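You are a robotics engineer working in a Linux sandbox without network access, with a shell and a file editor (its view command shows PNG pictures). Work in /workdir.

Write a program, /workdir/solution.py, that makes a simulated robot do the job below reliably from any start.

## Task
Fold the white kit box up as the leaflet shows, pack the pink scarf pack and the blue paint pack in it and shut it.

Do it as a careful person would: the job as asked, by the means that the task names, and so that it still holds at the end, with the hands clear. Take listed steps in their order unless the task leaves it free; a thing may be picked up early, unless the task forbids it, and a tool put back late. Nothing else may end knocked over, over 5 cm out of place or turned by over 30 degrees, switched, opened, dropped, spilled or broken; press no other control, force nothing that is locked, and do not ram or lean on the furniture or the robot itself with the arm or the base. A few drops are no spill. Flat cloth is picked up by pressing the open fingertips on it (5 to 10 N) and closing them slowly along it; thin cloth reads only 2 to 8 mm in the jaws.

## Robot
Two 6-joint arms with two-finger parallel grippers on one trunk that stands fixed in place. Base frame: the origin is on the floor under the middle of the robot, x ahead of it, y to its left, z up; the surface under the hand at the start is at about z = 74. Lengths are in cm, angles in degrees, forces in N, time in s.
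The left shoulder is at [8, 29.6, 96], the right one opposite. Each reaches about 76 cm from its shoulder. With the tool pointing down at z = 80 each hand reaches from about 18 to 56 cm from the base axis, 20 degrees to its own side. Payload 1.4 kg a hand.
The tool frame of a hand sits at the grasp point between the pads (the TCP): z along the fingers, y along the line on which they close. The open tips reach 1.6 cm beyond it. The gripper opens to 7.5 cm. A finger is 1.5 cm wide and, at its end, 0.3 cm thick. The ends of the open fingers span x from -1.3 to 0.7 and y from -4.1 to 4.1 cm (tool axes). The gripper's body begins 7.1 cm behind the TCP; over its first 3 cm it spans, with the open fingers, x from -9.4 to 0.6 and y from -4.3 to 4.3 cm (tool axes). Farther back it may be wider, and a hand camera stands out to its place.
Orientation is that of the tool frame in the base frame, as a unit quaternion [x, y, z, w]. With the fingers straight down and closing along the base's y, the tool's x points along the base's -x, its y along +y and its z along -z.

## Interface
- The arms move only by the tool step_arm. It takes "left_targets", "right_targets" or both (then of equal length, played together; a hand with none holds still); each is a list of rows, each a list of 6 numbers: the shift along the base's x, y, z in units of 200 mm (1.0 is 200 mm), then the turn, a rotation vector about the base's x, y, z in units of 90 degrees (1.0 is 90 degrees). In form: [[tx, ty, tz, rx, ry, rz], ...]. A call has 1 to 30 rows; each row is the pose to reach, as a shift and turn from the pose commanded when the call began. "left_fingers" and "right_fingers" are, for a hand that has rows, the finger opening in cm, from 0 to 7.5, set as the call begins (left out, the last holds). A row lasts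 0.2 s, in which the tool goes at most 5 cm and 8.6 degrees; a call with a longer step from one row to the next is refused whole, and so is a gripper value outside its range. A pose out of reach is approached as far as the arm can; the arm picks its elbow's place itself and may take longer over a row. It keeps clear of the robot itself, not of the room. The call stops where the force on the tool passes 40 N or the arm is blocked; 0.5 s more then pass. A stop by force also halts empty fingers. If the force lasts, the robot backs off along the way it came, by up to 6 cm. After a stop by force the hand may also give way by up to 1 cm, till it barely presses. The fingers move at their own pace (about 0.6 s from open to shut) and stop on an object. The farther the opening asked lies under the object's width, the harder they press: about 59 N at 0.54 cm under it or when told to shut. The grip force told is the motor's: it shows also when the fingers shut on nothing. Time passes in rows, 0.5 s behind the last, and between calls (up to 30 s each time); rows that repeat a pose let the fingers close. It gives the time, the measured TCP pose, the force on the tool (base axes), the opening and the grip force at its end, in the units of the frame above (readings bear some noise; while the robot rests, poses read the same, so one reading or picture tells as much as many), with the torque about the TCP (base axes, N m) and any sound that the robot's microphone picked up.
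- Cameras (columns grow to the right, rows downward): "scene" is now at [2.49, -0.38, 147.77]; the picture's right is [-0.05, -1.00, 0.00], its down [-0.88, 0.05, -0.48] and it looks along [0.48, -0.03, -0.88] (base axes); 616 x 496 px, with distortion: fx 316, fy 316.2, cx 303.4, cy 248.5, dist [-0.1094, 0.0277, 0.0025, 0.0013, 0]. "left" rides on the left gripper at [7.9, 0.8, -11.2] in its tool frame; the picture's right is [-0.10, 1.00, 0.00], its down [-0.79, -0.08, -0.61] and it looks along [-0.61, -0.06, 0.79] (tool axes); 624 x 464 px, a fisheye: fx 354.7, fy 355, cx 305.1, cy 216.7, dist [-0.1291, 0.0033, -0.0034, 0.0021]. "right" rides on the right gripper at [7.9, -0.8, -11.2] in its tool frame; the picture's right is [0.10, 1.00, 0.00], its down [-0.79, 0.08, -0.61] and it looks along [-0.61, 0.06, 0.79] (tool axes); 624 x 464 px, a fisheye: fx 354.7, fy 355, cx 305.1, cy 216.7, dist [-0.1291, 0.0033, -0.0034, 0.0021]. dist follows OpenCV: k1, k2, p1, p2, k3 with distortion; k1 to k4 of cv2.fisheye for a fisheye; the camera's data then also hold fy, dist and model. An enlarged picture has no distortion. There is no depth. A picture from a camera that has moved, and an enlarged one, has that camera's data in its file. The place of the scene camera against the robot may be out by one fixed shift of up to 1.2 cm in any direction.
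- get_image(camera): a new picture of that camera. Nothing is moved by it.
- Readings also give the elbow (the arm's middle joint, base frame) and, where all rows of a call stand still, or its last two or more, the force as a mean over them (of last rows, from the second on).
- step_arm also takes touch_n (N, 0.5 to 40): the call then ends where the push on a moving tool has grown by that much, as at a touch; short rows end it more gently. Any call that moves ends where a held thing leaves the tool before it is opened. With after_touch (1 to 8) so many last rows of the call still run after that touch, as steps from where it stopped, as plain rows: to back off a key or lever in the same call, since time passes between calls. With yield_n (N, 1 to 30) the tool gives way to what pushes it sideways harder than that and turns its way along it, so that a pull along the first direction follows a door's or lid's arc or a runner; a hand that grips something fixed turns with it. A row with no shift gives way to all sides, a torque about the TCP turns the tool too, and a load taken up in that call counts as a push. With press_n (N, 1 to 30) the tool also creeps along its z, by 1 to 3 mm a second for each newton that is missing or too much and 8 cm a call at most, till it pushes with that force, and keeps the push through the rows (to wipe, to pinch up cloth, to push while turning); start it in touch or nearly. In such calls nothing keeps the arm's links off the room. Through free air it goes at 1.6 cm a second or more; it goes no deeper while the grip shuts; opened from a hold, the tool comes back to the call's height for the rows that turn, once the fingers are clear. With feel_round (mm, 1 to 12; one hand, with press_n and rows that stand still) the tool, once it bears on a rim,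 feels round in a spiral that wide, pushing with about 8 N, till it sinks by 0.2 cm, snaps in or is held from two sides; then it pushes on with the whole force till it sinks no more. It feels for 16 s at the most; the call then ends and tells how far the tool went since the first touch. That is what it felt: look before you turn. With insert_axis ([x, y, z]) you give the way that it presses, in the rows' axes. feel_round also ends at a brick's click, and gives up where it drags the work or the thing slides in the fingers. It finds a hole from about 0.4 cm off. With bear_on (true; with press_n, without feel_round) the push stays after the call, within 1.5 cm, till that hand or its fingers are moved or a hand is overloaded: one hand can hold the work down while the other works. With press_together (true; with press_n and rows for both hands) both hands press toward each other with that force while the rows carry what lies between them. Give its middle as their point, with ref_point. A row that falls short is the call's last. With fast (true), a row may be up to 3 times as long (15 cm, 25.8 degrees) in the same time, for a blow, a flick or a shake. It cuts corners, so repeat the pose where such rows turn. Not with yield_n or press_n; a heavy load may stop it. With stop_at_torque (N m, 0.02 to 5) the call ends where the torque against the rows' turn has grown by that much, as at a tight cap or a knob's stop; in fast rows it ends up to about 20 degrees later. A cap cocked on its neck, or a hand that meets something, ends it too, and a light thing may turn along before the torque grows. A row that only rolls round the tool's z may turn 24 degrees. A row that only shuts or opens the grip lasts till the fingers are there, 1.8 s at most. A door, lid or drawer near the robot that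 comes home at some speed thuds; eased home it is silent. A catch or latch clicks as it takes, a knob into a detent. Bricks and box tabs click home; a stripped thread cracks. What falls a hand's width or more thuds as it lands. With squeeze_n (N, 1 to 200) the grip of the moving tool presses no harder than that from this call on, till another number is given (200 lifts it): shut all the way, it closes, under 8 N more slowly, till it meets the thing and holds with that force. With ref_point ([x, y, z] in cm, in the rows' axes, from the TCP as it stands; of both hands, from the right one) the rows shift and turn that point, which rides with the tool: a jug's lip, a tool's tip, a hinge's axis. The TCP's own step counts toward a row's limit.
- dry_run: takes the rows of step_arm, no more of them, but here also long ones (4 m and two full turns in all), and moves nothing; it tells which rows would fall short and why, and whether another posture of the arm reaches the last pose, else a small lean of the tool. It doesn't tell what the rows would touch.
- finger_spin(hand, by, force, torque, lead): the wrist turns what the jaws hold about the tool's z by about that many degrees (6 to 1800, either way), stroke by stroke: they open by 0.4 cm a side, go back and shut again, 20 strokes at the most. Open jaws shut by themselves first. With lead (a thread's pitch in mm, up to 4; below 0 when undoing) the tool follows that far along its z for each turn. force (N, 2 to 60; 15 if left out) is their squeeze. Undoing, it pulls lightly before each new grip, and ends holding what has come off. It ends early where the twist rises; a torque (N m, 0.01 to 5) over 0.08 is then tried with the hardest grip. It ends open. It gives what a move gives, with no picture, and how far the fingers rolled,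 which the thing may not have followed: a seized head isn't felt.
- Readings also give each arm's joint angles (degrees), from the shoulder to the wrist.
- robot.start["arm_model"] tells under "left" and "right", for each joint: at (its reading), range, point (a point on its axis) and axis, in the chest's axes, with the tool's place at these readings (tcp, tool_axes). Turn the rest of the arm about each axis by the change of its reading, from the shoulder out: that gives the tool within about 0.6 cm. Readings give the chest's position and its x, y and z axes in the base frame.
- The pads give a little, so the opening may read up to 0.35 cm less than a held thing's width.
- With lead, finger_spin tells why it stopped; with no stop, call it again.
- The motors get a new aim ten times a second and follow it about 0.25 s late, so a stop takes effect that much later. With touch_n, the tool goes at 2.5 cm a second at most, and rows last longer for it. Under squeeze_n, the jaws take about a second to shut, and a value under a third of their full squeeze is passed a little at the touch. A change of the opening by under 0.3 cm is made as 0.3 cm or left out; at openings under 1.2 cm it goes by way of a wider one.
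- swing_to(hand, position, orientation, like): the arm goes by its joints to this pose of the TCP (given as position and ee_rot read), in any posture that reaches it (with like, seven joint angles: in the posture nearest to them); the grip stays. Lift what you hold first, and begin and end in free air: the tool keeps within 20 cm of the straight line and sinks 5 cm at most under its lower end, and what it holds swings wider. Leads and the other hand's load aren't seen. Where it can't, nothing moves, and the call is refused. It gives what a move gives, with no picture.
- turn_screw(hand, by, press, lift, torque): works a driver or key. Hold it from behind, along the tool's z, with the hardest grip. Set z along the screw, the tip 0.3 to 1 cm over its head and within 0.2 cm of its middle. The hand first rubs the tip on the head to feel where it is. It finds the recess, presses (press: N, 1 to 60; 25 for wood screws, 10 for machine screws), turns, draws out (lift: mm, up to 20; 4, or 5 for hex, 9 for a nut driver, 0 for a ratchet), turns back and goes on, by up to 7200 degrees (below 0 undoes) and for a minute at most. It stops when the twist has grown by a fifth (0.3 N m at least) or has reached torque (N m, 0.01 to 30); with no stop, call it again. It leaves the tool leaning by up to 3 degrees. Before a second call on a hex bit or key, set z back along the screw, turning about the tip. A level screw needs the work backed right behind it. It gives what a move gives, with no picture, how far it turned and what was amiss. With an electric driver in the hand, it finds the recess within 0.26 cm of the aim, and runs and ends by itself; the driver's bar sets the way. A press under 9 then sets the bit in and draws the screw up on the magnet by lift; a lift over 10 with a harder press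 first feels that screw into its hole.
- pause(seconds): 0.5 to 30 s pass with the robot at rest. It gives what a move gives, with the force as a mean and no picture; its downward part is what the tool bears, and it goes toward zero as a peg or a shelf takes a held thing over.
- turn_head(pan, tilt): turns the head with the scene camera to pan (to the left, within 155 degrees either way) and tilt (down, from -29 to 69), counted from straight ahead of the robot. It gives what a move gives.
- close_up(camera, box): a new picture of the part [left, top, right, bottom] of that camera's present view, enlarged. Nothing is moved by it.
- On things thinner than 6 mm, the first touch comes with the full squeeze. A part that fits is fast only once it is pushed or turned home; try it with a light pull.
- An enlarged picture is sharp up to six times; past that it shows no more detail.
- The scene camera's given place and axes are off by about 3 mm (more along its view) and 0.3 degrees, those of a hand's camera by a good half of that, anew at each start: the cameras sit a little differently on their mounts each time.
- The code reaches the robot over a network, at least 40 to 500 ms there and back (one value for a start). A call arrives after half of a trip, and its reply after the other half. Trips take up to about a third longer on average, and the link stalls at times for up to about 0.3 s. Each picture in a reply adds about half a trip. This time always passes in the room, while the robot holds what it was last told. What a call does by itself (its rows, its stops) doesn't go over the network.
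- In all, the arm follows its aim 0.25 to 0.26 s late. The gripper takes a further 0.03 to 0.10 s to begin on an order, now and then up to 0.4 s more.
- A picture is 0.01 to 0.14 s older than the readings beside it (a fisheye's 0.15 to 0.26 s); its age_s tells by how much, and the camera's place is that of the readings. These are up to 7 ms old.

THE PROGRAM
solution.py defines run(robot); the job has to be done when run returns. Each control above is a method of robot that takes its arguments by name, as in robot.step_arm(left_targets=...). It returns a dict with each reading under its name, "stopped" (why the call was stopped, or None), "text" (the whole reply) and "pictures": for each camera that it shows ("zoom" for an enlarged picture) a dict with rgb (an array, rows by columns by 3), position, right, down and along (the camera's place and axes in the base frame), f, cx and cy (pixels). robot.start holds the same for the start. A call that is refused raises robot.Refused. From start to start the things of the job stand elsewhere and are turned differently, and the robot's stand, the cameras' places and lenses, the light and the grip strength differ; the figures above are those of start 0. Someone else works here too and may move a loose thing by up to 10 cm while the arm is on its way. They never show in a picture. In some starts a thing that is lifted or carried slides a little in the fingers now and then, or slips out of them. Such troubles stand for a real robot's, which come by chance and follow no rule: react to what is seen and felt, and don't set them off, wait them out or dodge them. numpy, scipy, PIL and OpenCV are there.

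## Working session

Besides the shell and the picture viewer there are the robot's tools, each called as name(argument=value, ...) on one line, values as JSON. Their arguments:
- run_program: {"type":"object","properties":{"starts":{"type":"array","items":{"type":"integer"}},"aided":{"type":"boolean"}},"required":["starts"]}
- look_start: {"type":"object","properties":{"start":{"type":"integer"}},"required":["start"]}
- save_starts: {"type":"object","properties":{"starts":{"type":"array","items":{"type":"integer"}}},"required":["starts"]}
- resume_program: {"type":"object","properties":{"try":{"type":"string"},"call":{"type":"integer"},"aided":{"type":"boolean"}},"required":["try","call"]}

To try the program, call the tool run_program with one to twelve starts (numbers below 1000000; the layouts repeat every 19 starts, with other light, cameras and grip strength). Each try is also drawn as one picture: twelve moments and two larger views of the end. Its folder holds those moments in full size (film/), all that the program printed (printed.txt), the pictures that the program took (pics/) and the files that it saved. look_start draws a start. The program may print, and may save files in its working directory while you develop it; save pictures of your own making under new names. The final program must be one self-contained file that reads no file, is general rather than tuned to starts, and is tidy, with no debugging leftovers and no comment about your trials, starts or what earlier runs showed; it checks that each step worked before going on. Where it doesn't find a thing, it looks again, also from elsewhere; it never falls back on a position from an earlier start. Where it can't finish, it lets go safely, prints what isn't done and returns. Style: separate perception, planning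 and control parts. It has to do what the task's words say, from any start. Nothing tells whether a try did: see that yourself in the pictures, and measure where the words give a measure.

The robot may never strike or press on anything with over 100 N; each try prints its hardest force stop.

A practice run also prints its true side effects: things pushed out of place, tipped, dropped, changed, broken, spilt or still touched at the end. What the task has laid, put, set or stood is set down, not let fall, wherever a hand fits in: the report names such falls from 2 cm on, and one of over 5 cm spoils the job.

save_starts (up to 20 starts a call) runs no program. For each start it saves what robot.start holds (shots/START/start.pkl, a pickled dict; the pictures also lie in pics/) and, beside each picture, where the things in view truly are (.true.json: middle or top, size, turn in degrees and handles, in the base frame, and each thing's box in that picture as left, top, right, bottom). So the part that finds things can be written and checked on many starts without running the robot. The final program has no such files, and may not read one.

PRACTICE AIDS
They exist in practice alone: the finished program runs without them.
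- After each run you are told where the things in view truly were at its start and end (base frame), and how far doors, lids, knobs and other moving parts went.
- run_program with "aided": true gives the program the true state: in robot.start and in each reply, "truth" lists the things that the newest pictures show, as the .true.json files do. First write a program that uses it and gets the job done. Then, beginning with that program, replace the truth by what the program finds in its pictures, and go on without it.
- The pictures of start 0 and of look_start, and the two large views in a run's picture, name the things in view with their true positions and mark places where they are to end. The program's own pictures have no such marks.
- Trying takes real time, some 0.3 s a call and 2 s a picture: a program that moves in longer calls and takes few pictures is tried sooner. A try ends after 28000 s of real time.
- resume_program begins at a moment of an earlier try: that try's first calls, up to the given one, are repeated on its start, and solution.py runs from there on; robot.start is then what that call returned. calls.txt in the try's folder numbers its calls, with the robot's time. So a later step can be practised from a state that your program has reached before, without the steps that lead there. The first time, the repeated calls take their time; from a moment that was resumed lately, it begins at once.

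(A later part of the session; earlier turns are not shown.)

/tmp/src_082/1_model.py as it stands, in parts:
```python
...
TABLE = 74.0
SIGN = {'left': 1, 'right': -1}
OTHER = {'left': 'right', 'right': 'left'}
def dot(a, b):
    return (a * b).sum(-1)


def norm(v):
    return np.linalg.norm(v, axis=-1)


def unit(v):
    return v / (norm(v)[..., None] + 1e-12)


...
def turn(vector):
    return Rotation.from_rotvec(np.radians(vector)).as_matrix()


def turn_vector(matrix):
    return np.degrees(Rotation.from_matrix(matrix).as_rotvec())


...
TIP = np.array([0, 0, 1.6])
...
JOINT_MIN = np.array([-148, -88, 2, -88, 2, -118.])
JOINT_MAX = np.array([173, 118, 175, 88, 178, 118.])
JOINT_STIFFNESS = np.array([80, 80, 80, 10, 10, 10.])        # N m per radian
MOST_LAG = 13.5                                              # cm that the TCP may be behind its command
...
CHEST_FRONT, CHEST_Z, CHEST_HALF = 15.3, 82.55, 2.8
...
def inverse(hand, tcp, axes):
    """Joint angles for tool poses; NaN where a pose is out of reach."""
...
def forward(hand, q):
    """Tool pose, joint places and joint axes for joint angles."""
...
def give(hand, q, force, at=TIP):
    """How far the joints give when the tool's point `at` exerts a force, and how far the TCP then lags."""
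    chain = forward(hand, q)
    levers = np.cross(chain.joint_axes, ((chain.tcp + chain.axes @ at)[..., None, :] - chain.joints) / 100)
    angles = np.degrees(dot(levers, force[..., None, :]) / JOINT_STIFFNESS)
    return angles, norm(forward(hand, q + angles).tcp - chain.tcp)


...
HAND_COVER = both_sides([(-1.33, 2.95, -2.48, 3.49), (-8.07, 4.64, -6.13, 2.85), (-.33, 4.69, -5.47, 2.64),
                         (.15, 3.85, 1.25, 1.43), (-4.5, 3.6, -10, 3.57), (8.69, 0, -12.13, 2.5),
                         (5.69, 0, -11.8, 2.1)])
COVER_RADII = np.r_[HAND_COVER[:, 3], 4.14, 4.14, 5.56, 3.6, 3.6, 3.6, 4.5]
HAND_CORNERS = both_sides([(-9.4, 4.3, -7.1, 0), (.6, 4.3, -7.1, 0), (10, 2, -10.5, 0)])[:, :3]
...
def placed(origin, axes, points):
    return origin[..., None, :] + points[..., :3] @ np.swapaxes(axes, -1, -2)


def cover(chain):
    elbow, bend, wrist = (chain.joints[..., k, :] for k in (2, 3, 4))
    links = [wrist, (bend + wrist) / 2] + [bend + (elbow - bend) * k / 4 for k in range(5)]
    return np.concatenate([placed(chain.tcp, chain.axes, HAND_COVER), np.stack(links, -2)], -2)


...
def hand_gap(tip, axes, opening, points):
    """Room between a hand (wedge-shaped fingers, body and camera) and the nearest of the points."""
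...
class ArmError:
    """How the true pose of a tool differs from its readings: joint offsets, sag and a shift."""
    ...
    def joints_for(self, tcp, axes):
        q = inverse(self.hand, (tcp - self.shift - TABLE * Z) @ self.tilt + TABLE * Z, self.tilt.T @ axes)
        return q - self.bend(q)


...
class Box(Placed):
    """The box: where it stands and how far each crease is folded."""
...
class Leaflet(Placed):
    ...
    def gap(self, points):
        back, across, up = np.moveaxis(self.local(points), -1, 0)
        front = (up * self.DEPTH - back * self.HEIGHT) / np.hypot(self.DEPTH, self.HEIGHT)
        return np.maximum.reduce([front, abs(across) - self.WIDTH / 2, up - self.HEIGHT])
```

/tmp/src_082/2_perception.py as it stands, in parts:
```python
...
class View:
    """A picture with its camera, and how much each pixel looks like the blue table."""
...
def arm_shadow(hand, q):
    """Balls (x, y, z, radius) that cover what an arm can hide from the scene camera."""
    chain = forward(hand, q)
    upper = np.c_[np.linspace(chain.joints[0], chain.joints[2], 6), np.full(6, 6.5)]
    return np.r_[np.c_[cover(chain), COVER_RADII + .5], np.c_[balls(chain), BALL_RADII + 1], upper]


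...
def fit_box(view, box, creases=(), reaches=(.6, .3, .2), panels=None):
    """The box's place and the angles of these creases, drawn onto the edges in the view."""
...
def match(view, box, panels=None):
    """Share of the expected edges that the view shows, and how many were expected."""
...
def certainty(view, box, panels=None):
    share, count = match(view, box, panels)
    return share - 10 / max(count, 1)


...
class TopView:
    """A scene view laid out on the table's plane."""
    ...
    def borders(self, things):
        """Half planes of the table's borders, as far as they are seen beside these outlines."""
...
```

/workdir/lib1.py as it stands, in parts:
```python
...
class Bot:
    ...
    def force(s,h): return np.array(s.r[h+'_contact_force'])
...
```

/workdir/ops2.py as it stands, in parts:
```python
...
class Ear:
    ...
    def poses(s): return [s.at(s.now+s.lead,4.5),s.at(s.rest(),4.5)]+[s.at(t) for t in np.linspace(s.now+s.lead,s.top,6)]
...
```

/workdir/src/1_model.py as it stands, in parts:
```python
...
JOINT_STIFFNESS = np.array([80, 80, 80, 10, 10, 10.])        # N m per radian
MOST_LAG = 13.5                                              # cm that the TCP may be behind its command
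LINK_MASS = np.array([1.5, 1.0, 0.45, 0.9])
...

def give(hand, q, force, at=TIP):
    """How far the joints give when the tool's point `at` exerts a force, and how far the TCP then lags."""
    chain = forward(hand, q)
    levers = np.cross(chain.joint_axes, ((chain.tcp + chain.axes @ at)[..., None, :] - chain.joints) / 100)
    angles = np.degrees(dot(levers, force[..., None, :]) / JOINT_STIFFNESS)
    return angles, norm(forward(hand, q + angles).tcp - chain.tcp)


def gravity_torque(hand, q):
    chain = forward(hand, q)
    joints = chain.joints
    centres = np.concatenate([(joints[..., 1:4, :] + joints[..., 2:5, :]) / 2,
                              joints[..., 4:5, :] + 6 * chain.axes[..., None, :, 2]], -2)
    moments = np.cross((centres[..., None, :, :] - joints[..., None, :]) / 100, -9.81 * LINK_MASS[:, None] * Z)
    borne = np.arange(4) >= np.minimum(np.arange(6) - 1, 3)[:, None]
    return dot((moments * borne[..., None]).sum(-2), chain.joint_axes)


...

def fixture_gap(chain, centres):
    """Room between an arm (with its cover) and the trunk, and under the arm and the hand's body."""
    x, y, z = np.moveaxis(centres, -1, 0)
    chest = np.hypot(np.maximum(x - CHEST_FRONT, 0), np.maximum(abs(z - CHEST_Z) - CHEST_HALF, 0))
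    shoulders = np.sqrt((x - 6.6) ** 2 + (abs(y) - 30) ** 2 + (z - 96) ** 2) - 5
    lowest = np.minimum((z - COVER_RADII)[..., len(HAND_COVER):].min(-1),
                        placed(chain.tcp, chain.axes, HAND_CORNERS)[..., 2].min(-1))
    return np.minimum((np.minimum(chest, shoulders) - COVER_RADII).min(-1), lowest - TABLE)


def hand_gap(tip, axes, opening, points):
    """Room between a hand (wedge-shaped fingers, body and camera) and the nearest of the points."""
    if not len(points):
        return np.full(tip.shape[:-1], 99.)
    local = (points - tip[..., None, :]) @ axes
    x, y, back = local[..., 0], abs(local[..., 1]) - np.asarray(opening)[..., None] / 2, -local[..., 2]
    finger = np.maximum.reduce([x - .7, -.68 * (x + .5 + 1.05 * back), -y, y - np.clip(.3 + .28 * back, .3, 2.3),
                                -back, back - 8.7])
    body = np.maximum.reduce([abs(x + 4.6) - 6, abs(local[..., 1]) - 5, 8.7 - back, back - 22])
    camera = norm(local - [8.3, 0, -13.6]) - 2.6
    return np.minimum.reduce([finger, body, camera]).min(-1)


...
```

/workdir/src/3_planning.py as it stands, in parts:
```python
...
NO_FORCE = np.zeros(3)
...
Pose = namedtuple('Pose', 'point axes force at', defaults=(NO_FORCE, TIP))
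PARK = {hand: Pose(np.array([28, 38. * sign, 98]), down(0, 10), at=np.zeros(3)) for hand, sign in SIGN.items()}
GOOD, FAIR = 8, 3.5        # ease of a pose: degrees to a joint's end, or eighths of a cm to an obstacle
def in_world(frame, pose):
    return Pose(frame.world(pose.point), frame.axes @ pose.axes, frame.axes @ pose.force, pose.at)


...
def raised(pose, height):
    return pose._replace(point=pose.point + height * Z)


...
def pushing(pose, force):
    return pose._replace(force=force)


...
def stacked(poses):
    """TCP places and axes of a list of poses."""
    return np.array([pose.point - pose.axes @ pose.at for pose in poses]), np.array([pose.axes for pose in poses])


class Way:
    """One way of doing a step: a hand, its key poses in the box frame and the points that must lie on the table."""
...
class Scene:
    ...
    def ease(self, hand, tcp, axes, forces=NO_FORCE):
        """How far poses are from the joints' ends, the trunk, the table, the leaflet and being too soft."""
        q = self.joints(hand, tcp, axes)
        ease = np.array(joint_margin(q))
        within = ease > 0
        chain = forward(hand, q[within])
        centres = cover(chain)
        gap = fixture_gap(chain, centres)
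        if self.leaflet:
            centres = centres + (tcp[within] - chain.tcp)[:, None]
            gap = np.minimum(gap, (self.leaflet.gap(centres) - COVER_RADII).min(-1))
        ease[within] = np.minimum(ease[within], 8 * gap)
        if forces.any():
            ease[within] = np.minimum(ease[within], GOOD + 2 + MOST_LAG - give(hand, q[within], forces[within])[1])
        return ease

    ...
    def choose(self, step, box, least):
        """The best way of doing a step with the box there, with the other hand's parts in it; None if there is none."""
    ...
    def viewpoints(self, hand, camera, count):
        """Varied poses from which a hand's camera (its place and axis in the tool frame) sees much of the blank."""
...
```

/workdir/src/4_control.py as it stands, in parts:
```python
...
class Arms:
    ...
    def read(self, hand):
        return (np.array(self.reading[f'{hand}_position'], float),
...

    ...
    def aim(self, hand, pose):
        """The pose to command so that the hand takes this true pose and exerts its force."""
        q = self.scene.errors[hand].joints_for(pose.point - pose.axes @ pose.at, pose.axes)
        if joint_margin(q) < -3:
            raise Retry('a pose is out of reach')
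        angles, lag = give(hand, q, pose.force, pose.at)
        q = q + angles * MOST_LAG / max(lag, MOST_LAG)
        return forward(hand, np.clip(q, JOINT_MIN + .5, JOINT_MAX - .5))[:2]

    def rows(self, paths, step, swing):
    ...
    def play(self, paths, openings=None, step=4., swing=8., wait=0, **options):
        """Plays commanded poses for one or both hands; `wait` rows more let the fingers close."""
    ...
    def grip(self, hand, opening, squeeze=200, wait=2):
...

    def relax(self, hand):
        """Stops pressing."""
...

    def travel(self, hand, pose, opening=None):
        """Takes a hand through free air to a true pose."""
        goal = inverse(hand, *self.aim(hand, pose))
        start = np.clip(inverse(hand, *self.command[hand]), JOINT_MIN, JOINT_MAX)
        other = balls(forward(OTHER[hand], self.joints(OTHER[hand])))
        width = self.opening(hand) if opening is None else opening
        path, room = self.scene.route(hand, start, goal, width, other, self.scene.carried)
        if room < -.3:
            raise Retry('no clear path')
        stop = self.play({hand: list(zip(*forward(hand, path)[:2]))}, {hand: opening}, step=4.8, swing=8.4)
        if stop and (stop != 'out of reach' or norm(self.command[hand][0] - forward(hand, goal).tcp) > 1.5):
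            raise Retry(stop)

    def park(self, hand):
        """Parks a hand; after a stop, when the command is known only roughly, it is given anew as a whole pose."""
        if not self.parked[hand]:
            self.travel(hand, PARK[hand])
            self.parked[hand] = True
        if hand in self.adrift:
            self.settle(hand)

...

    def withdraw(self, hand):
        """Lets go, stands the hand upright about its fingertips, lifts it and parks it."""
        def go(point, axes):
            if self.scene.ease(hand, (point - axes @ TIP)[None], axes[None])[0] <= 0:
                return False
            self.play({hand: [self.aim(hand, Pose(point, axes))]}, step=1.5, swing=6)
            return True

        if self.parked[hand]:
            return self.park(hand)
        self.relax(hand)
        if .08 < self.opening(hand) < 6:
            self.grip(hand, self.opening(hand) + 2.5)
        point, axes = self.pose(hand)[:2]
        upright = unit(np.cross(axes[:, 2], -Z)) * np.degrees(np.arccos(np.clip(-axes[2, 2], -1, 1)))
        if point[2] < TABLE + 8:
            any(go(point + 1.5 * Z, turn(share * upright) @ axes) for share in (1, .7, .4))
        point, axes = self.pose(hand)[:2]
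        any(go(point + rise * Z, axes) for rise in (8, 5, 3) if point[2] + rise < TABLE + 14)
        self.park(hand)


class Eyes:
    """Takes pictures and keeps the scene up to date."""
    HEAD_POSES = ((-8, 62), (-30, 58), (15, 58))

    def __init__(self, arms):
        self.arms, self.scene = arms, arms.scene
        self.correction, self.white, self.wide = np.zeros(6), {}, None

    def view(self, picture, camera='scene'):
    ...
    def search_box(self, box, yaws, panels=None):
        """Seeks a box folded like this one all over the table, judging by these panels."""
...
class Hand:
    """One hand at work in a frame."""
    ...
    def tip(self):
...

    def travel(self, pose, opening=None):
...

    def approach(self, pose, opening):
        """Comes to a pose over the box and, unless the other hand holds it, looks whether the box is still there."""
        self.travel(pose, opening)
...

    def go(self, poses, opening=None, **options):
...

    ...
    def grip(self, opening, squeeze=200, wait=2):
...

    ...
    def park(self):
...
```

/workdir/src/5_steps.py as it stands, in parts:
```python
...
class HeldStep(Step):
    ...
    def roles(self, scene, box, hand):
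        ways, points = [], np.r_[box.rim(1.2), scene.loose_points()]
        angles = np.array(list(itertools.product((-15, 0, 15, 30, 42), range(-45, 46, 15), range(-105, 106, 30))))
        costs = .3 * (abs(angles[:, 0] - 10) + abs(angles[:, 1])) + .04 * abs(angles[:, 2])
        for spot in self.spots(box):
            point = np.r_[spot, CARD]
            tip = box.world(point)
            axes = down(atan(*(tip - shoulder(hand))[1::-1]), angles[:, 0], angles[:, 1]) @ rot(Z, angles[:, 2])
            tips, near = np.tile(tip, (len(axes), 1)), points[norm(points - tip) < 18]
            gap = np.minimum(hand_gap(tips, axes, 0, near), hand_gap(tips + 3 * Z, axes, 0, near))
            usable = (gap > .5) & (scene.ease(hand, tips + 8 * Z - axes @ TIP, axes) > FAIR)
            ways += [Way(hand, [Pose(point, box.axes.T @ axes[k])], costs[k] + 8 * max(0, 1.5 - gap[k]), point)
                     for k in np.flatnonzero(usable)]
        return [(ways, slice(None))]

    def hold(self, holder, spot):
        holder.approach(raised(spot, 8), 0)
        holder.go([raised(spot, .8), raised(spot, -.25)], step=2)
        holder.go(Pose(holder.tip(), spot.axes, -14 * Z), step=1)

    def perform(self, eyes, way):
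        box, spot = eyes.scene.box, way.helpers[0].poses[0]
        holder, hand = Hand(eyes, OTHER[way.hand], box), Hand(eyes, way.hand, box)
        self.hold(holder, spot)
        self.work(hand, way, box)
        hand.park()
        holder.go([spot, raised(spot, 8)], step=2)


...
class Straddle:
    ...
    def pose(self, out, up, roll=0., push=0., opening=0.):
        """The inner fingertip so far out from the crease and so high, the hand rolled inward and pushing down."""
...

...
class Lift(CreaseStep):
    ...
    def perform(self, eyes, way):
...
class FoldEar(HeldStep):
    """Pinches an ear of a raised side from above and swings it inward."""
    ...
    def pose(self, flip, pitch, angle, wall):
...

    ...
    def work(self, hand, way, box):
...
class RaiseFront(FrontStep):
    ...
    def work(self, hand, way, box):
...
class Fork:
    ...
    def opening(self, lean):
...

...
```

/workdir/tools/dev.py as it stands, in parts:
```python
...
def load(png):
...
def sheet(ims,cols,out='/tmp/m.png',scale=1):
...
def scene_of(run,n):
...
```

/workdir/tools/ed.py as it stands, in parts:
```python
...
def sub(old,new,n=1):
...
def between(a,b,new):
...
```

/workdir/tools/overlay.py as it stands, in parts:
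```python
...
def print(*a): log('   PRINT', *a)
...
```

View /workdir/runs/083_start3/film.png

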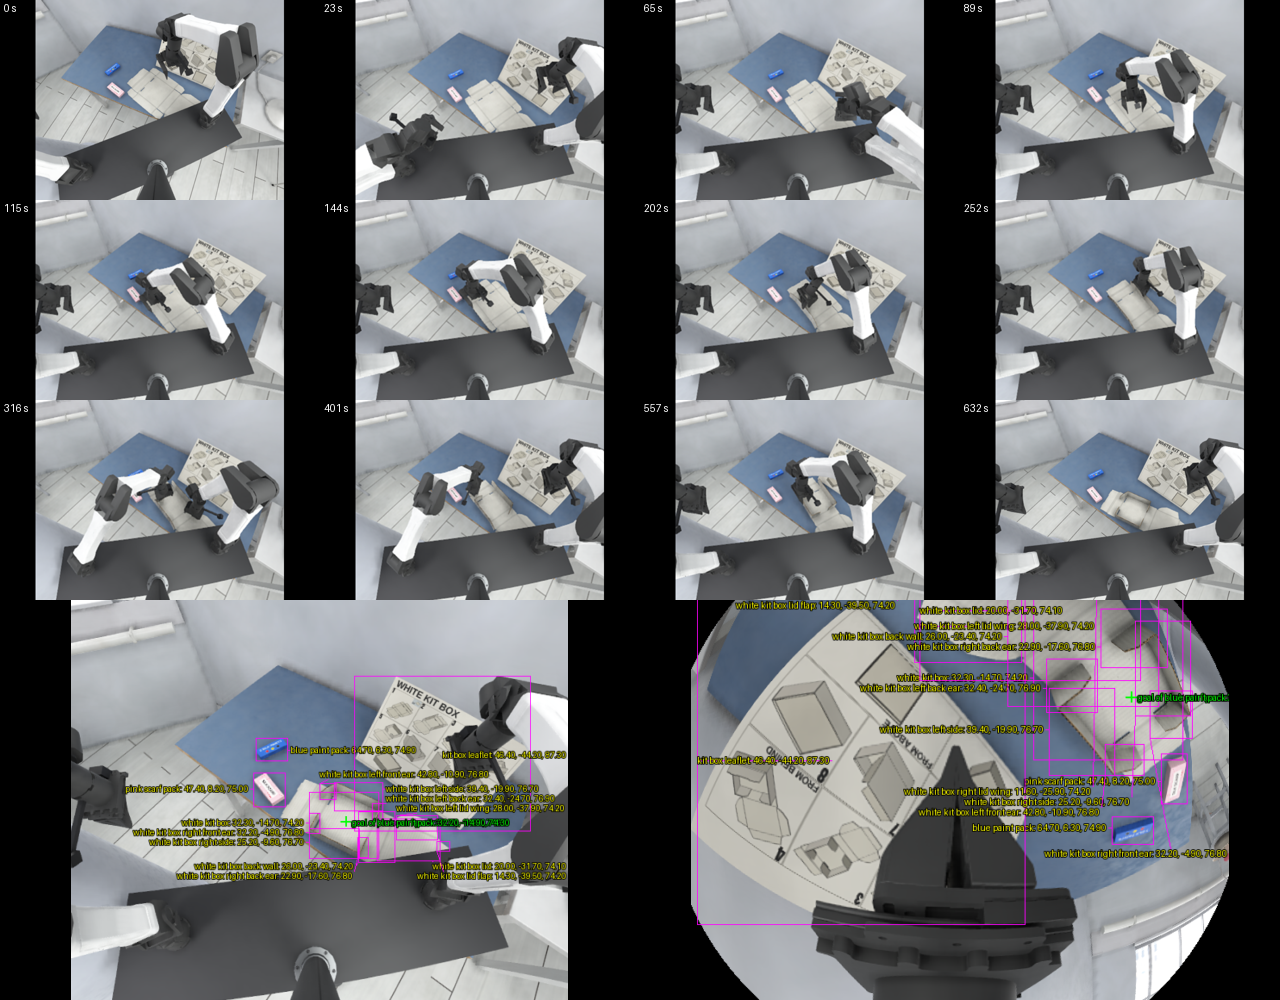

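```bash
cd /workdir && cat > /tmp/t.py <<'EOF'
exec(open('tools/dev.py').read())
for run,n,step in (('083_start3',323,FoldEar('left front ear',150)),('083_start0',252,FoldEar('left front ear',114))):
    s=scene_of(run,n);way=s.choose(step,s.box,GOOD);h=way.helpers[0];p=in_world(s.box,h.poses[0]);print(way.hand,h.ease,h.cost,p.point,'z',p.axes[:,2],'x',p.axes[:,0])
    q=s.errors[h.hand].joints_for(p.point-p.axes@TIP,p.axes)
    for f in (0,4,8,11,14):
        a,lag=give(h.hand,q,-f*Z);c=forward(h.hand,q+a);cen=cover(c);x,y,z=cen.T
        chest=np.hypot(np.maximum(x - CHEST_FRONT, 0), np.maximum(abs(z - CHEST_Z) - CHEST_HALF, 0))-COVER_RADII
        print(f,q+a,'lag %.1f'%lag,'turn %.0f'%norm(turn_vector(c.axes@forward(h.hand,q).axes.T)),'chest %.1f'%chest.min(),chest.argmin(),cen[chest.argmin()], 'tcp',c.tcp)
EOF
python3 /tmp/t.py; grep -h "blocked" runs/*/log.txt | cut -c1-60 | sort | uniq -c | sort -rn | head -5; grep -l "blocked" runs/*/log.txt
```

```text
right 9.707908602045787 20.66979697313428 [ 27.84 -30.7   74.25] z [ 0.05 -0.69 -0.72] x [ 0.99  0.15 -0.08]
0 [ 70.73  64.33  72.19   0.25  77.68 -93.18] lag 0.0 turn 0 chest 1.1 3 [ 18.92 -23.84  78.14] tcp [ 27.83 -30.2   76.04]
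4 [ 70.73  66.14  73.31   4.39  77.61 -92.48] lag 4.7 turn 7 chest 2.0 2 [ 20.17 -28.8   81.02] tcp [ 26.91 -27.62  72.22]
8 [ 70.73  67.95  74.44   8.54  77.55 -91.79] lag 9.3 turn 15 chest 1.9 2 [ 19.59 -27.02  77.65] tcp [ 25.89 -24.75  68.74]
11 [ 70.73  69.3   75.28  11.65  77.5  -91.26] lag 12.7 turn 20 chest 1.2 14 [ 21.11 -13.23  88.84] tcp [ 25.06 -22.43  66.37]
14 [ 70.73  70.66  76.13  14.76  77.45 -90.74] lag 16.0 turn 25 chest 0.5 14 [ 20.97 -12.82  87.53] tcp [ 24.19 -19.99  64.22]
right 15.038707905544655 14.7 [ 24.46 -18.71  74.25] z [-0.03 -0.55 -0.84] x [-0.76 -0.53  0.37]
0 [ 59.4   48.61 102.79  -2.51  71.51 102.99] lag 0.0 turn 0 chest 2.4 10 [ 17.4  -15.85  89.81] tcp [ 23.88 -18.59  76.66]
4 [ 59.4   50.03 103.65   0.44  73.44 102.54] lag 3.2 turn 5 chest 0.4 10 [ 17.04 -15.24  87.64] tcp [ 23.32 -16.68  74.18]
8 [ 59.4   51.45 104.5    3.4   75.37 102.1 ] lag 6.3 turn 11 chest -1.2 10 [ 16.6  -14.49  85.51] tcp [ 22.66 -14.61  71.88]
11 [ 59.4   52.52 105.14   5.62  76.82 101.76] lag 8.7 turn 15 chest -1.6 10 [ 16.22 -13.82  83.96] tcp [ 22.12 -12.95  70.28]
14 [ 59.4   53.59 105.79   7.84  78.27 101.43] lag 11.0 turn 19 chest -2.0 10 [ 15.81 -13.07  82.45] tcp [ 21.54 -11.22  68.8 ]
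      2    PRINT crease the left side: stopped in row 3 (left hand):
      1    [408] STOP stopped in row 2 (right hand): the arm was blo
      1    [328] STOP stopped in row 14 (left hand): the arm was blo
      1    [201] STOP stopped in row 3 (left hand): the arm was bloc
      1    [183] STOP stopped in row 3 (left hand): the arm was bloc
runs/068_start16/log.txt
runs/069_start16/log.txt
runs/072_start16/log.txt
runs/083_start3/log.txt
```

```bash
cd /workdir && cat > /tmp/e.py <<'EOF'
exec(open('tools/ed.py').read())
sub("MOST_LAG = 13.5  ","MOST_LAG = 12.7  ")
between("def give(hand, q, force, at=TIP):","def gravity_torque",'''def give(hand, q, force, at=TIP):
    """The joint angles to command so that the tool's point `at` exerts a force, and the lag that this calls for."""
    chain = forward(hand, q)
    levers = np.cross(chain.joint_axes, ((chain.tcp + chain.axes @ at)[..., None, :] - chain.joints) / 100)
    angles = np.degrees(dot(levers, force[..., None, :]) / JOINT_STIFFNESS)
    lag = norm(forward(hand, q + angles).tcp - chain.tcp)
    return q + angles * (MOST_LAG / np.maximum(lag, MOST_LAG))[..., None], lag


''')
sub("""        angles, lag = give(hand, q, pose.force, pose.at)
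        q = q + angles * MOST_LAG / max(lag, MOST_LAG)
        return forward(hand, np.clip(q, JOINT_MIN + .5, JOINT_MAX - .5))[:2]
""","""        return forward(hand, np.clip(give(hand, q, pose.force, pose.at)[0], JOINT_MIN + .5, JOINT_MAX - .5))[:2]
""")
between("def fixture_gap(chain, centres):","def hand_gap(",'''def trunk_gap(centres):
    """Room between an arm's cover and the trunk."""
    x, y, z = np.moveaxis(centres, -1, 0)
    chest = np.hypot(np.maximum(x - CHEST_FRONT, 0), np.maximum(abs(z - CHEST_Z) - CHEST_HALF, 0))
    shoulders = np.sqrt((x - 6.6) ** 2 + (abs(y) - 30) ** 2 + (z - 96) ** 2) - 5
    return (np.minimum(chest, shoulders) - COVER_RADII).min(-1)


def fixture_gap(chain, centres):
    """Room between an arm (with its cover) and the trunk, and under the arm and the hand's body."""
    lowest = np.minimum((centres[..., 2] - COVER_RADII)[..., len(HAND_COVER):].min(-1),
                        placed(chain.tcp, chain.axes, HAND_CORNERS)[..., 2].min(-1))
    return np.minimum(trunk_gap(centres), lowest - TABLE)


''')
sub("""            ease[within] = np.minimum(ease[within], GOOD + 2 + MOST_LAG - give(hand, q[within], forces[within])[1])
""","""            command, lag = give(hand, q[within], forces[within])
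            ease[within] = np.minimum.reduce([ease[within], GOOD + 3 + MOST_LAG - lag, 8 * trunk_gap(cover(forward(hand, command)))])
""")
sub("""            ways += [Way(hand, [Pose(point, box.axes.T @ axes[k])], costs[k] + 8 * max(0, 1.5 - gap[k]), point)
""","""            ways += [Way(hand, [Pose(point, box.axes.T @ axes[k], -13 * Z)], costs[k] + 8 * max(0, 1.5 - gap[k]), point)
""")
between("    def hold(self, holder, spot):","        self.work(hand, way, box)",'''    def perform(self, eyes, way):
        box, press = eyes.scene.box, way.helpers[0].poses[0]
        holder, hand, spot = Hand(eyes, OTHER[way.hand], box), Hand(eyes, way.hand, box), pushing(press, NO_FORCE)
        holder.approach(raised(spot, 8), 0)
        holder.go([raised(spot, .8), raised(spot, -.25)], step=2)
        holder.go(press._replace(point=holder.tip()), step=1)
''')
between("    def withdraw(self, hand):","class Eyes:",'''    def withdraw(self, hand):
        """Lets go, stands the hand as upright as can be about its fingertips, lifts it and parks it."""
        if not self.parked[hand]:
            self.relax(hand)
            if .08 < self.opening(hand) < 6:
                self.grip(hand, self.opening(hand) + 2.5)
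            point, axes = self.pose(hand)[:2]
            upright = unit(np.cross(axes[:, 2], -Z)) * np.degrees(np.arccos(np.clip(-axes[2, 2], -1, 1)))
            for rise, share in itertools.product((8, 5, 3), (1, .7, .4, 0)):
                poses = [Pose(point + up * Z, turn(share * upright) @ axes) for up in (1.5, rise)]
                if point[2] + rise < TABLE + 14 and self.scene.ease(hand, *stacked(poses)).min() > 0:
                    self.play({hand: [self.aim(hand, pose) for pose in poses]}, step=1.5, swing=6)
                    break
        self.park(hand)


''')
sub("""    def travel(self, hand, pose, opening=None):
        \"\"\"Takes a hand through free air""","""    def travel(self, hand, pose, opening=None, least_room=-.3):
        \"\"\"Takes a hand through free air""")
sub("        if room < -.3:","        if room < least_room:")
sub("self.travel(hand, PARK[hand])","self.travel(hand, PARK[hand], least_room=-2.5)")
EOF
python3 /tmp/e.py; cat > /tmp/t.py <<'EOF'
exec(open('tools/dev.py').read())
S=pickle.load(open('runs/083_start2/states.pkl','rb'));n=list(S)[-1];s=scene_of('083_start2',n);print(n,s.box.x,s.box.y,s.box.yaw,s.leaflet.x,s.leaflet.y,s.leaflet.yaw,S[n]['true']['white kit box'])
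cam=(np.array([7.9,.8,-11.2]),np.array([-.61,-.06,.79]))
for h in SIGN:
    s.errors[h]=ArmError(h)
    V=s.viewpoints(h,cam,14);print(h,len(V),np.array([v.point for v in V]).round(0).tolist())
EOF
python3 /tmp/t.py; ls runs/083_start2/pics | wc -l; ls runs/083_start2/pics | grep png | head -30 | tr '\n' ' '; sed -n '/^def sight_hand/,$p' src/2_perception.py
```

```text
110 20.733489905565598 -25.452712229113356 -129.74117417761144 39.625 -25.5 -41.0 {'name': 'white kit box', 'centre': [30.8, -15.2, 74.1], 'size': [17.3, 16.3, 0.3], 'yaw': 140.0, 'tilt': 0, 'foot_top_z': [74.0, 74.3], 'call': 110}
left 14 [[23.0, 17.0, 90.0], [25.0, 24.0, 86.0], [34.0, 7.0, 85.0], [50.0, 18.0, 86.0], [35.0, 9.0, 90.0], [37.0, -0.0, 85.0], [28.0, -18.0, 88.0], [23.0, 9.0, 88.0], [24.0, 15.0, 86.0], [24.0, 19.0, 91.0], [60.0, 19.0, 87.0], [25.0, -12.0, 85.0], [33.0, -9.0, 89.0], [22.0, -6.0, 85.0]]
right 14 [[25.0, -27.0, 87.0], [28.0, -25.0, 85.0], [35.0, -15.0, 84.0], [37.0, -4.0, 91.0], [35.0, -21.0, 86.0], [26.0, -23.0, 89.0], [32.0, -24.0, 84.0], [27.0, -17.0, 90.0], [23.0, -22.0, 90.0], [25.0, -20.0, 84.0], [28.0, -16.0, 90.0], [23.0, 2.0, 84.0], [24.0, -4.0, 88.0], [28.0, -0.0, 85.0]]
124
000_left.png 000_right.png 000_scene.png 004_scene.png 005_zoom.png 006_scene.png 007_left.png 010_left.png 012_left.png 015_left.png 017_left.png 020_left.png 022_left.png 025_left.png 027_left.png 030_left.png 032_left.png 035_left.png 037_left.png 040_left.png 042_left.png 045_zoom.png 046_scene.png 048_scene.png 050_scene.png 051_zoom.png 052_left.png 055_left.png 057_left.png 060_left.png def sight_hand(view, box, q, tcp, axes, search):
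    """The pose of a tool, read off its camera's picture of the box; None if too little of it is seen."""
    edges = Edges(view, box)
    points, across = edges.points[edges.cut], edges.across[edges.cut]
    if len(points) < 60:
        return None
    steps = np.arange(-search, search + .1, .75)
    turns = np.array(list(itertools.product(steps, steps, steps[::3]))) @ view.axes
    rays = [(points[::2] + side * across[::2] - view.position) @ turn(turns) @ view.axes.T for side in (.5, -.5)]
    table, card = (sample(image, view.pixels(ray)) for image, ray in
                   zip((view.table, (1 - view.table) * (view.light > np.log(90))), rays))
    best = turns[(table * card).sum(1).argmax()]
    tcp, axes = turn(best) @ (tcp - view.position) + view.position, turn(best) @ axes
    view.shift(np.r_[0, 0, 0, best], view.position)
    motion, information = fit_camera(view, box, tcp, [2, 2, 2, 4, 4, 4], (1, .8, .5, .3, .2, .15))
    share, count = match(view, box)
    if share < .3 or count < 40:
        return None
    covariance = np.linalg.inv(information) + np.diag([.08] * 3 + [.25] * 3) ** 2
    return Sighting(q, tcp + motion[:3], turn(motion[3:]) @ axes, np.linalg.cholesky(np.linalg.inv(covariance)).T)


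def fit_arm(hand, sightings):
    """The errors of an arm that best explain where its camera saw the tool to be, and what is left over."""
    def residuals(values):
        error, parts = ArmError(hand, values * ArmError.SPREAD), [values]
        for sighting in sightings:
            tcp, axes = error.true_pose(sighting.q)
            parts.append(sighting.whitening @ np.r_[tcp + axes @ error.camera_shift - sighting.tcp,
                                                    turn_vector(axes @ error.camera_turn @ sighting.axes.T)])
        return np.concatenate(parts)

    result = least_squares(residuals, np.zeros(len(ArmError.SPREAD)), loss='soft_l1', f_scale=2.5, max_nfev=12)
    return ArmError(hand, result.x * ArmError.SPREAD), norm(result.fun[len(result.x):].reshape(-1, 6))
```

```bash
cd /workdir && sed -n 1,223p src/2_perception.py; sed -n '/^class TopView/,/^def find_leaflet/p' src/2_perception.py; python3 - <<'EOF'
exec(open('/workdir/tools/dev.py').read())
sheet([load('/workdir/runs/083_start2/pics/004_scene.png')['rgb'],load('/workdir/runs/083_start2/pics/005_zoom.png')['rgb']],2)
EOF
```

```text
# =================================================================================== perception

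def blueness(rgb):
    return (rgb[..., 2] - rgb[..., 0]) / (rgb.sum(-1) + 30)


def card_colour(rgb):
    """The colour cast of a picture, from the least blue of its brighter pixels."""
    pixels = cv2.GaussianBlur(rgb, (0, 0), 2)[::3, ::3].reshape(-1, 3)
    pixels = pixels[pixels.sum(1) > np.median(pixels.sum(1))]
    colour = np.median(pixels[blueness(pixels) <= np.percentile(blueness(pixels), 20)], 0)
    return colour / colour.mean()


class View:
    """A picture with its camera, and how much each pixel looks like the blue table."""

    def __init__(self, picture, arms=None, white=None):
        self.picture, self.arms = picture, arms
        self.position = np.array(picture['position'], float)
        self.axes = np.array([picture['right'], picture['down'], picture['along']], float)
        rgb = cv2.GaussianBlur(np.float32(picture['rgb']), (0, 0), .7)
        self.white = card_colour(rgb) if white is None else white
        self.rgb = rgb / self.white
        self.brown = -blueness(cv2.GaussianBlur(self.rgb, (0, 0), .8))
        self.table = np.clip((-self.brown - .045) / .04, 0, 1)
        self.light = np.log(self.rgb[..., 0] + 15)

    def shift(self, motion, about):
        """Moves the camera by a shift and a turn about a point."""
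        rotation = turn(motion[3:])
        self.position = rotation @ (self.position - about) + about + motion[:3]
        self.axes = self.axes @ rotation.T

    def project(self, points):
        return self.pixels((points - self.position) @ self.axes.T)

    def pixels(self, rays):
        picture = self.picture
        x, y = (rays[..., k] / np.maximum(rays[..., 2], 1e-3) for k in (0, 1))
        square = x * x + y * y + 1e-12
        if picture.get('model') == 'fisheye':
            angle = np.arctan(np.sqrt(square))
            scale = angle * np.polyval([*picture['dist'][::-1], 1], angle ** 2) / np.sqrt(square)
            x, y = x * scale, y * scale
        elif picture.get('model') == 'radial':
            k1, k2, p1, p2, k3 = picture['dist']
            scale = np.polyval([k3, k2, k1, 1], square)
            x, y = (x * scale + 2 * p1 * x * y + p2 * (square + 2 * x * x),
                    y * scale + p1 * (square + 2 * y * y) + 2 * p2 * x * y)
        pixels = np.stack([x * picture['f'] + picture['cx'], y * picture.get('fy', picture['f']) + picture['cy']], -1)
        return np.where((square < 3)[..., None], pixels, -1e3)

    def sees(self, points, border=3):
        """Which points are in the picture and not behind the robot."""
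        pixels = self.project(points)
        seen = ((pixels > border) & (pixels < np.array(self.table.shape[::-1]) - border)).all(-1)
        if self.arms is not None:
            rays = points - self.position
            ledge = self.position[0] + rays[..., 0] * (CHEST_Z + CHEST_HALF - self.position[2]) / rays[..., 2]
            seen &= (ledge > CHEST_FRONT + .5) | (points[..., 2] > CHEST_Z + CHEST_HALF)
            centres, radii = self.arms[:, :3] - self.position, self.arms[:, 3]
            along = unit(rays) @ centres.T
            seen &= ~((dot(centres, centres) - along ** 2 < radii ** 2) & (along < norm(rays)[..., None])).any(-1)
        return seen


def sample(image, pixels):
    return ndimage.map_coordinates(image, [pixels[..., 1], pixels[..., 0]], order=1, cval=0)


def arm_shadow(hand, q):
    """Balls (x, y, z, radius) that cover what an arm can hide from the scene camera."""
    chain = forward(hand, q)
    upper = np.c_[np.linspace(chain.joints[0], chain.joints[2], 6), np.full(6, 6.5)]
    return np.r_[np.c_[cover(chain), COVER_RADII + .5], np.c_[balls(chain), BALL_RADII + 1], upper]


# ------------------------------------------------------------------------------ the box's edges

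class Edges:
    """The rims of a box's panels as they should appear in a view, and what the picture shows there."""

    def __init__(self, view, box, panels=None):
        self.view = view
        axes, origins = box.frames()
        chosen = np.flatnonzero(np.isin(RIM_PANEL, panels)) if panels else np.arange(len(RIM))
        points = dot(axes[RIM_PANEL[chosen]], RIM[chosen, None]) + origins[RIM_PANEL[chosen]]
        seen = view.sees(points, 8) & ~self.hidden(points, axes, origins)
        chosen, self.points = chosen[seen], points[seen]
        self.panel = RIM_PANEL[chosen]
        outward, normal = dot(axes[self.panel], RIM_OUTWARD[chosen, None]), axes[self.panel, :, 2]
        ray = unit(self.points - view.position)
        across = np.cross(np.cross(normal, outward), ray)
        self.weight = norm(across)
        self.across = unit(across) * np.where(dot(across, outward) < 0, -1, 1)[:, None]
        self.pixels = view.project(self.points)
        step = (view.project(self.points + .05 * self.across) - self.pixels) / .05
        self.scale, self.direction = norm(step), unit(step)
        self.half = CARD / 2 * abs(dot(normal, self.across)) * self.scale
        self.facing = dot(outward, ray) < 0
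        self.cut = RIM_CUT[chosen]
        self.core = self.facing & self.cut & (self.half > .6)
        self.broad = dot(outward, self.across) > .15

    def hidden(self, points, axes, origins):
        hidden = np.zeros(len(points), bool)
        for planes, frame, origin in zip(PLANES, axes, origins):
            eye, ends = ((p - origin) @ frame - CARD / 2 * Z for p in (self.view.position, points))
            behind = np.flatnonzero(ends[:, 2] * np.sign(eye[2]) < -.15)
            ends = ends[behind]
            hidden[behind] |= outside(planes, ends + (eye - ends) * (ends[:, 2] / (ends[:, 2] - eye[2]))[:, None]) < .15
        return hidden

    def probe(self, image, offsets, further):
        return sample(image, self.pixels[:, None] + (offsets + further[:, None])[..., None] * self.direction[:, None])

    def strength(self, offsets):
        """How clearly each rim shows at these offsets (pixels): as card against table, or by its brown core."""
        light, table, half = self.view.light, self.view.table, self.half
        face = np.where(self.facing, -half, half)
        step = self.probe(light, offsets, face - 1.3) - self.probe(light, offsets, face + 1.3)
        step = np.where(self.facing[:, None], (step + self.probe(light, offsets, half - 1.3)
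                                               - self.probe(light, offsets, half + 1.3)), step)
        outline = step * self.probe(table, offsets, half + 3.5) * (1 - self.probe(table, offsets, face - 2.5))
        brown = self.view.brown
        beside = np.maximum(self.probe(brown, offsets, -half - 2.5), self.probe(brown, offsets, half + 2.5))
        core = self.probe(brown, offsets, 0 * half) - np.maximum(beside, -.01)
        return np.where(self.core[:, None], np.maximum(core / .04, np.tanh(outline / .3) * .65), outline / .3)

    def expected(self):
        return self.core | (self.probe(self.view.table, np.zeros(1), self.half + 3.5)[:, 0] > .5)

    def agreement(self, slack=.08):
        """For each rim point, from -1 (the picture contradicts it) to 1 (it is seen)."""
        if not len(self.points):
            return np.zeros(0)
        found = np.clip(self.strength(np.outer(self.scale, np.linspace(-slack, slack, 5))).max(1), 0, 1)
        bare = self.probe(self.view.table, np.zeros(1), -self.half - 2.5 - slack * self.scale)[:, 0] * self.broad
        return self.weight * (found - np.maximum(.5 * self.expected(), bare) * (1 - found))

    def measure(self, reach):
        """Offsets (cm) of the rims that are found within reach, and which these are."""
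        offsets = np.linspace(-reach, reach, 25)
        strength = self.strength(np.outer(self.scale, offsets)) if len(self.points) else np.zeros((0, 25))
        best = (strength * (1 - .3 * (offsets / reach) ** 2)).argmax(1)
        found = (strength.max(1) > .5) & (best > 0) & (best < 24)
        peak = np.maximum(strength - .7 * strength[np.arange(len(best)), best, None], 0)
        peak *= abs(offsets - offsets[best, None]) < np.maximum(2 / self.scale[:, None], reach / 10)
        return (peak @ offsets / (peak.sum(1) + 1e-9))[found], found

    def motion_rows(self, about):
        """How each rim moves across itself for a shift (cm) and a turn (degrees) about a point."""
        return np.c_[self.across, np.radians(np.cross(self.points - about, self.across))]

    def crease_row(self, box, name):
        axes, origins = (part[NAMES.index(name)] for part in box.frames())
        hinge = axes @ np.r_[PANELS[name].hinge, CARD / 2] + origins
        row = self.motion_rows(hinge)[:, 3:] @ (axes @ heading(PANELS[name].away - 90))
        return row * np.isin(self.panel, carried_by(name))


def robust_step(rows, offsets, spread, reach, done):
    """Least-squares change that meets the offsets, held back by a prior on the change made so far."""
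    change, prior = np.zeros(rows.shape[1]), np.diag(1 / np.square(spread))
    for width in reach * np.array([1, .5, .3, .3]):
        weights = 1 / (1 + ((offsets - rows @ change) / width) ** 2) ** 2 / .15 ** 2
        information = rows.T @ (rows * weights[:, None]) + prior
        change = np.linalg.solve(information, rows.T @ (weights * offsets) - prior @ done)
    return change, information


def fit_box(view, box, creases=(), reaches=(.6, .3, .2), panels=None):
    """The box's place and the angles of these creases, drawn onto the edges in the view."""
    spread, done = np.r_[2, 2, 5, [4] * len(creases)], np.zeros(3 + len(creases))
    for reach in reaches:
        edges = Edges(view, box, panels)
        offsets, found = edges.measure(reach)
        rows = np.column_stack([edges.motion_rows(box.origin)[:, [0, 1, 5]]] + [edges.crease_row(box, n) for n in creases])
        change, _ = robust_step(rows[found], offsets, spread, reach, done)
        done += change
        box = box.at(box.x + change[0], box.y + change[1], box.yaw + change[2])
        box = box.folded({name: box[name] + step for name, step in zip(creases, change[3:])})
    return box


def fit_camera(view, box, about, spread, reaches):
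    """Moves the view's camera till the box's edges match; returns that motion and how well it is known."""
    done, information = np.zeros(6), None
    for reach in reaches:
        edges = Edges(view, box)
        offsets, found = edges.measure(reach)
        change, information = robust_step(-edges.motion_rows(about + done[:3])[found], offsets, spread, reach, done)
        view.shift(change, about + done[:3])
        done = np.r_[done[:3] + change[:3], turn_vector(turn(change[3:]) @ turn(done[3:]))]
    return done, information


def fit_scene_camera(view, box, done, reach):
    """Moves the scene camera and the blank together, till the blank has its true size and shape."""
    edges = Edges(view, box)
    offsets, found = edges.measure(reach)
    rows = np.c_[-edges.motion_rows(view.position), edges.motion_rows(box.origin)[:, [0, 1, 5]]]
    change, _ = robust_step(rows[found], offsets, [.01, .01, .8, .15, .15, .01, 9, 9, 9], reach, np.r_[done, 0, 0, 0])
    view.shift(change[:6], view.position)
    return change[:6], box.at(box.x + change[6], box.y + change[7], box.yaw + change[8])


def match(view, box, panels=None):
    """Share of the expected edges that the view shows, and how many were expected."""
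    edges = Edges(view, box, panels)
    if not len(edges.points):
        return 0., 0
    agreement = edges.agreement(.15)
    telling = edges.expected() | (abs(agreement) > .3)
    return agreement[telling].sum() / (edges.weight[telling].sum() + 1e-9), int(telling.sum())


def certainty(view, box, panels=None):
    share, count = match(view, box, panels)
    return share - 10 / max(count, 1)
class TopView:
    """A scene view laid out on the table's plane."""
    STEP, CORNER = .5, np.array([0., -75.])

    def __init__(self, view):
        self.view = view
        self.points = np.dstack([np.moveaxis(np.mgrid[:200, :280], 0, -1) * self.STEP + self.CORNER,
                                 np.full((200, 280), TABLE)])
        self.seen, pixels = view.sees(self.points), view.project(self.points)
        self.table = sample(view.table, pixels) * self.seen
        self.light = sample(view.light, pixels)

    def cells(self, points):
        """Where points appear on the table's plane, as (column, row) in sixteenths of a cell."""
        eye = self.view.position
        ground = eye + (points - eye) * (TABLE - eye[2]) / (points[..., 2:] - eye[2])
        return np.int32((ground[..., :2] - self.CORNER)[..., ::-1] / self.STEP * 16)

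    def mask(self, outlines):
        mask = np.zeros(self.seen.shape, np.uint8)
        for outline in outlines:
            cv2.fillConvexPoly(mask, cv2.convexHull(self.cells(outline)), 1, shift=4)
        return mask > 0

    def borders(self, things):
        """Half planes of the table's borders, as far as they are seen beside these outlines."""
        labels, count = ndimage.label(ndimage.binary_opening(self.table > .6, iterations=2))
        areas = np.bincount(labels.ravel(), minlength=count + 1) * self.STEP ** 2
        points = self.points[(labels > 0) & (areas[labels] > 12)]
        if not len(points):
            return None
        hull = cv2.approxPolyDP(cv2.convexHull(np.float32(points[:, :2])), .8, True)[:, 0].astype(float)
        bare, normals, offsets = np.float32(self.seen & ~self.mask(things)) * (1 - self.table), [], []
        for a, b in zip(hull, np.roll(hull, -1, 0)):
            outward = np.cross(np.r_[unit(b - a), 0], Z)
            line = np.linspace(np.r_[a, TABLE], np.r_[b, TABLE], int(norm(b - a)) + 1)
            inner, outer = (self.cells(line + side * outward) / 16 for side in (-1.2, 1.5))
            if (sample(self.table, inner) * sample(bare, outer)).sum() > 10:
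                normals.append(outward[:2])
                offsets.append(outward[:2] @ a)
        return np.reshape(normals + [[1, 0]], (-1, 2)), np.array(offsets + [self.points[-1, -1, 0]])


def search_box(top, table, box, yaws, leaflet, count=6):
    """The likeliest places of a box folded like this one, anywhere on the table."""
    on_table = outside(table, top.points) < 1
    bright = top.seen & (top.light > np.log(90)) & ~top.mask([leaflet.outline()] if leaflet else [])
    white = np.float32(np.where(on_table, 1 - top.table, .3) * bright - top.table)
    middle, places = box.at(45, 0, 0), []
    for yaw in yaws:
        shape = top.mask(middle.at(middle.x, middle.y, yaw).outlines())
        ring = ndimage.binary_dilation(shape, iterations=3) & ~shape
        anchor = tuple(int(k) for k in top.cells(middle.origin) // 16)
        score = sum(cv2.filter2D(image, -1, np.float32(kernel / kernel.sum()), anchor=anchor, borderType=cv2.BORDER_CONSTANT)
                    for image, kernel in ((white, shape), (np.float32(top.table), ring)))
        best = np.unravel_index(score.argmax(), score.shape)
        places.append((score[best], *top.points[best][:2], yaw))
    chosen = []
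    for _, x, y, yaw in sorted(places, reverse=True):
        if all(np.hypot(x - other.x, y - other.y) > 2 or abs(wrap(yaw - other.yaw)) > 8 for other in chosen):
            chosen.append(box.at(x, y, yaw))
    return chosen[:count]


def find_leaflet(top, table, box):
```

View /tmp/m.png

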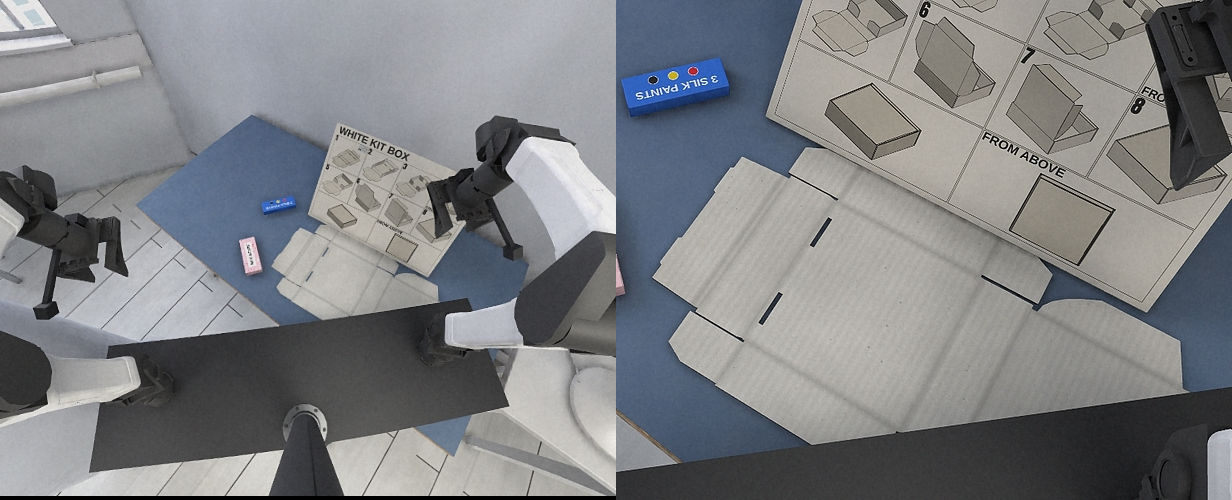

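```bash
cd /workdir && cat tools/parked.py | head -30; ls -d runs/*start5 runs/*start18 runs/*start9 | tr '\n' ' '; cat > /tmp/t.py <<'EOF'
exec(open('tools/dev.py').read())
p=load('runs/083_start2/pics/004_scene.png')
sh=np.concatenate([arm_shadow(h,inverse(h,PARK[h].point,PARK[h].axes)) for h in SIGN])
v=View(p,sh);top=TopView(v);table=top.borders([]);print(table)
for b in search_box(top,table,Box(0,0,0),range(-180,180,4),None,14):
    f=fit_box(v,b,(),(2,1.5,1,.6));print(np.array([b.x,b.y,b.yaw]),np.array([f.x,f.y,f.yaw]),match(v,f),round(certainty(v,f),2))
f=fit_box(v,Box(30.8,-15.2,50),(),(2,1.5,1,.6));print(np.array([f.x,f.y,f.yaw]),match(v,f))
EOF
python3 /tmp/t.py
```

```text
import sys,pickle,numpy as np
L=pickle.load(open(f'/workdir/runs/{sys.argv[1]}/log.pkl','rb'));n=len(open(f'/workdir/runs/{sys.argv[1]}/calls.txt').read().strip().split('\n'))
off=n-(len(L)-1)
print('calls',n,'offset',off,[i+off for i,r in enumerate(L) if 'left_position' in r and min(r['left_position'][2],r['right_position'][2])>96 and abs(r['left_position'][1]-38)<1 and abs(r['right_position'][1]+38)<1])
(array([[-0.7 ,  0.71],
       [ 0.69, -0.73],
       [ 0.7 ,  0.71],
       [ 1.  ,  0.  ]]), array([-11.52,  71.61,  82.99,  99.5 ]))
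[ 35. -16.  96.] [ 35.18 -16.42  95.49] (np.float64(0.2032434037879079), 171) 0.14
[ 33.5 -15.5  84. ] [ 33.09 -15.82  83.93] (np.float64(-0.14767877129462412), 185) -0.2
[ 50.5 -21.  -36. ] [ 49.74 -22.08 -38.58] (np.float64(0.04375016676239869), 191) -0.01
[ 36.5 -15.5 108. ] [ 36.42 -16.48 106.04] (np.float64(0.26543587309887), 107) 0.17
[ 36.  -29.5 -84. ] [ 36.65 -29.35 -83.36] (np.float64(0.26828733196032967), 161) 0.21
[ 39. -13. 148.] [ 38.59 -12.93 148.96] (np.float64(-0.35015328204607676), 227) -0.39
[ 33.5 -29.5 -92. ] [ 34.02 -29.62 -90.32] (np.float64(0.12693210770435032), 181) 0.07
[ 48.5 -23.  -44. ] [ 49.08 -23.06 -41.29] (np.float64(0.1578438317289119), 166) 0.1
[ 43.  -27.5 -68. ] [ 43.04 -27.82 -68.41] (np.float64(0.1198513829822283), 130) 0.04
[ 38. -15. 136.] [ 38.09 -14.88 138.57] (np.float64(0.5186169996909985), 161) 0.46
[  31.5  -28.  -100. ] [ 31.04 -28.21 -99.87] (np.float64(-0.10586147396163094), 197) -0.16
[ 36.  -15.5 120. ] [ 34.5  -15.79 117.23] (np.float64(0.10657083801665183), 95) 0.0
[ 39. -28. -76.] [ 38.25 -28.69 -78.93] (np.float64(0.20621054461885263), 148) 0.14
[ 37. -14. 160.] [ 37.35 -13.6  162.69] (np.float64(-0.23973891866572863), 317) -0.27
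[ 30.56 -15.4   50.12] (np.float64(0.9750972863289307), 161)ls: cannot access 'runs/*start5': No such file or directory
ls: cannot access 'runs/*start18': No such file or directory
ls: cannot access 'runs/*start9': No such file or directory
```

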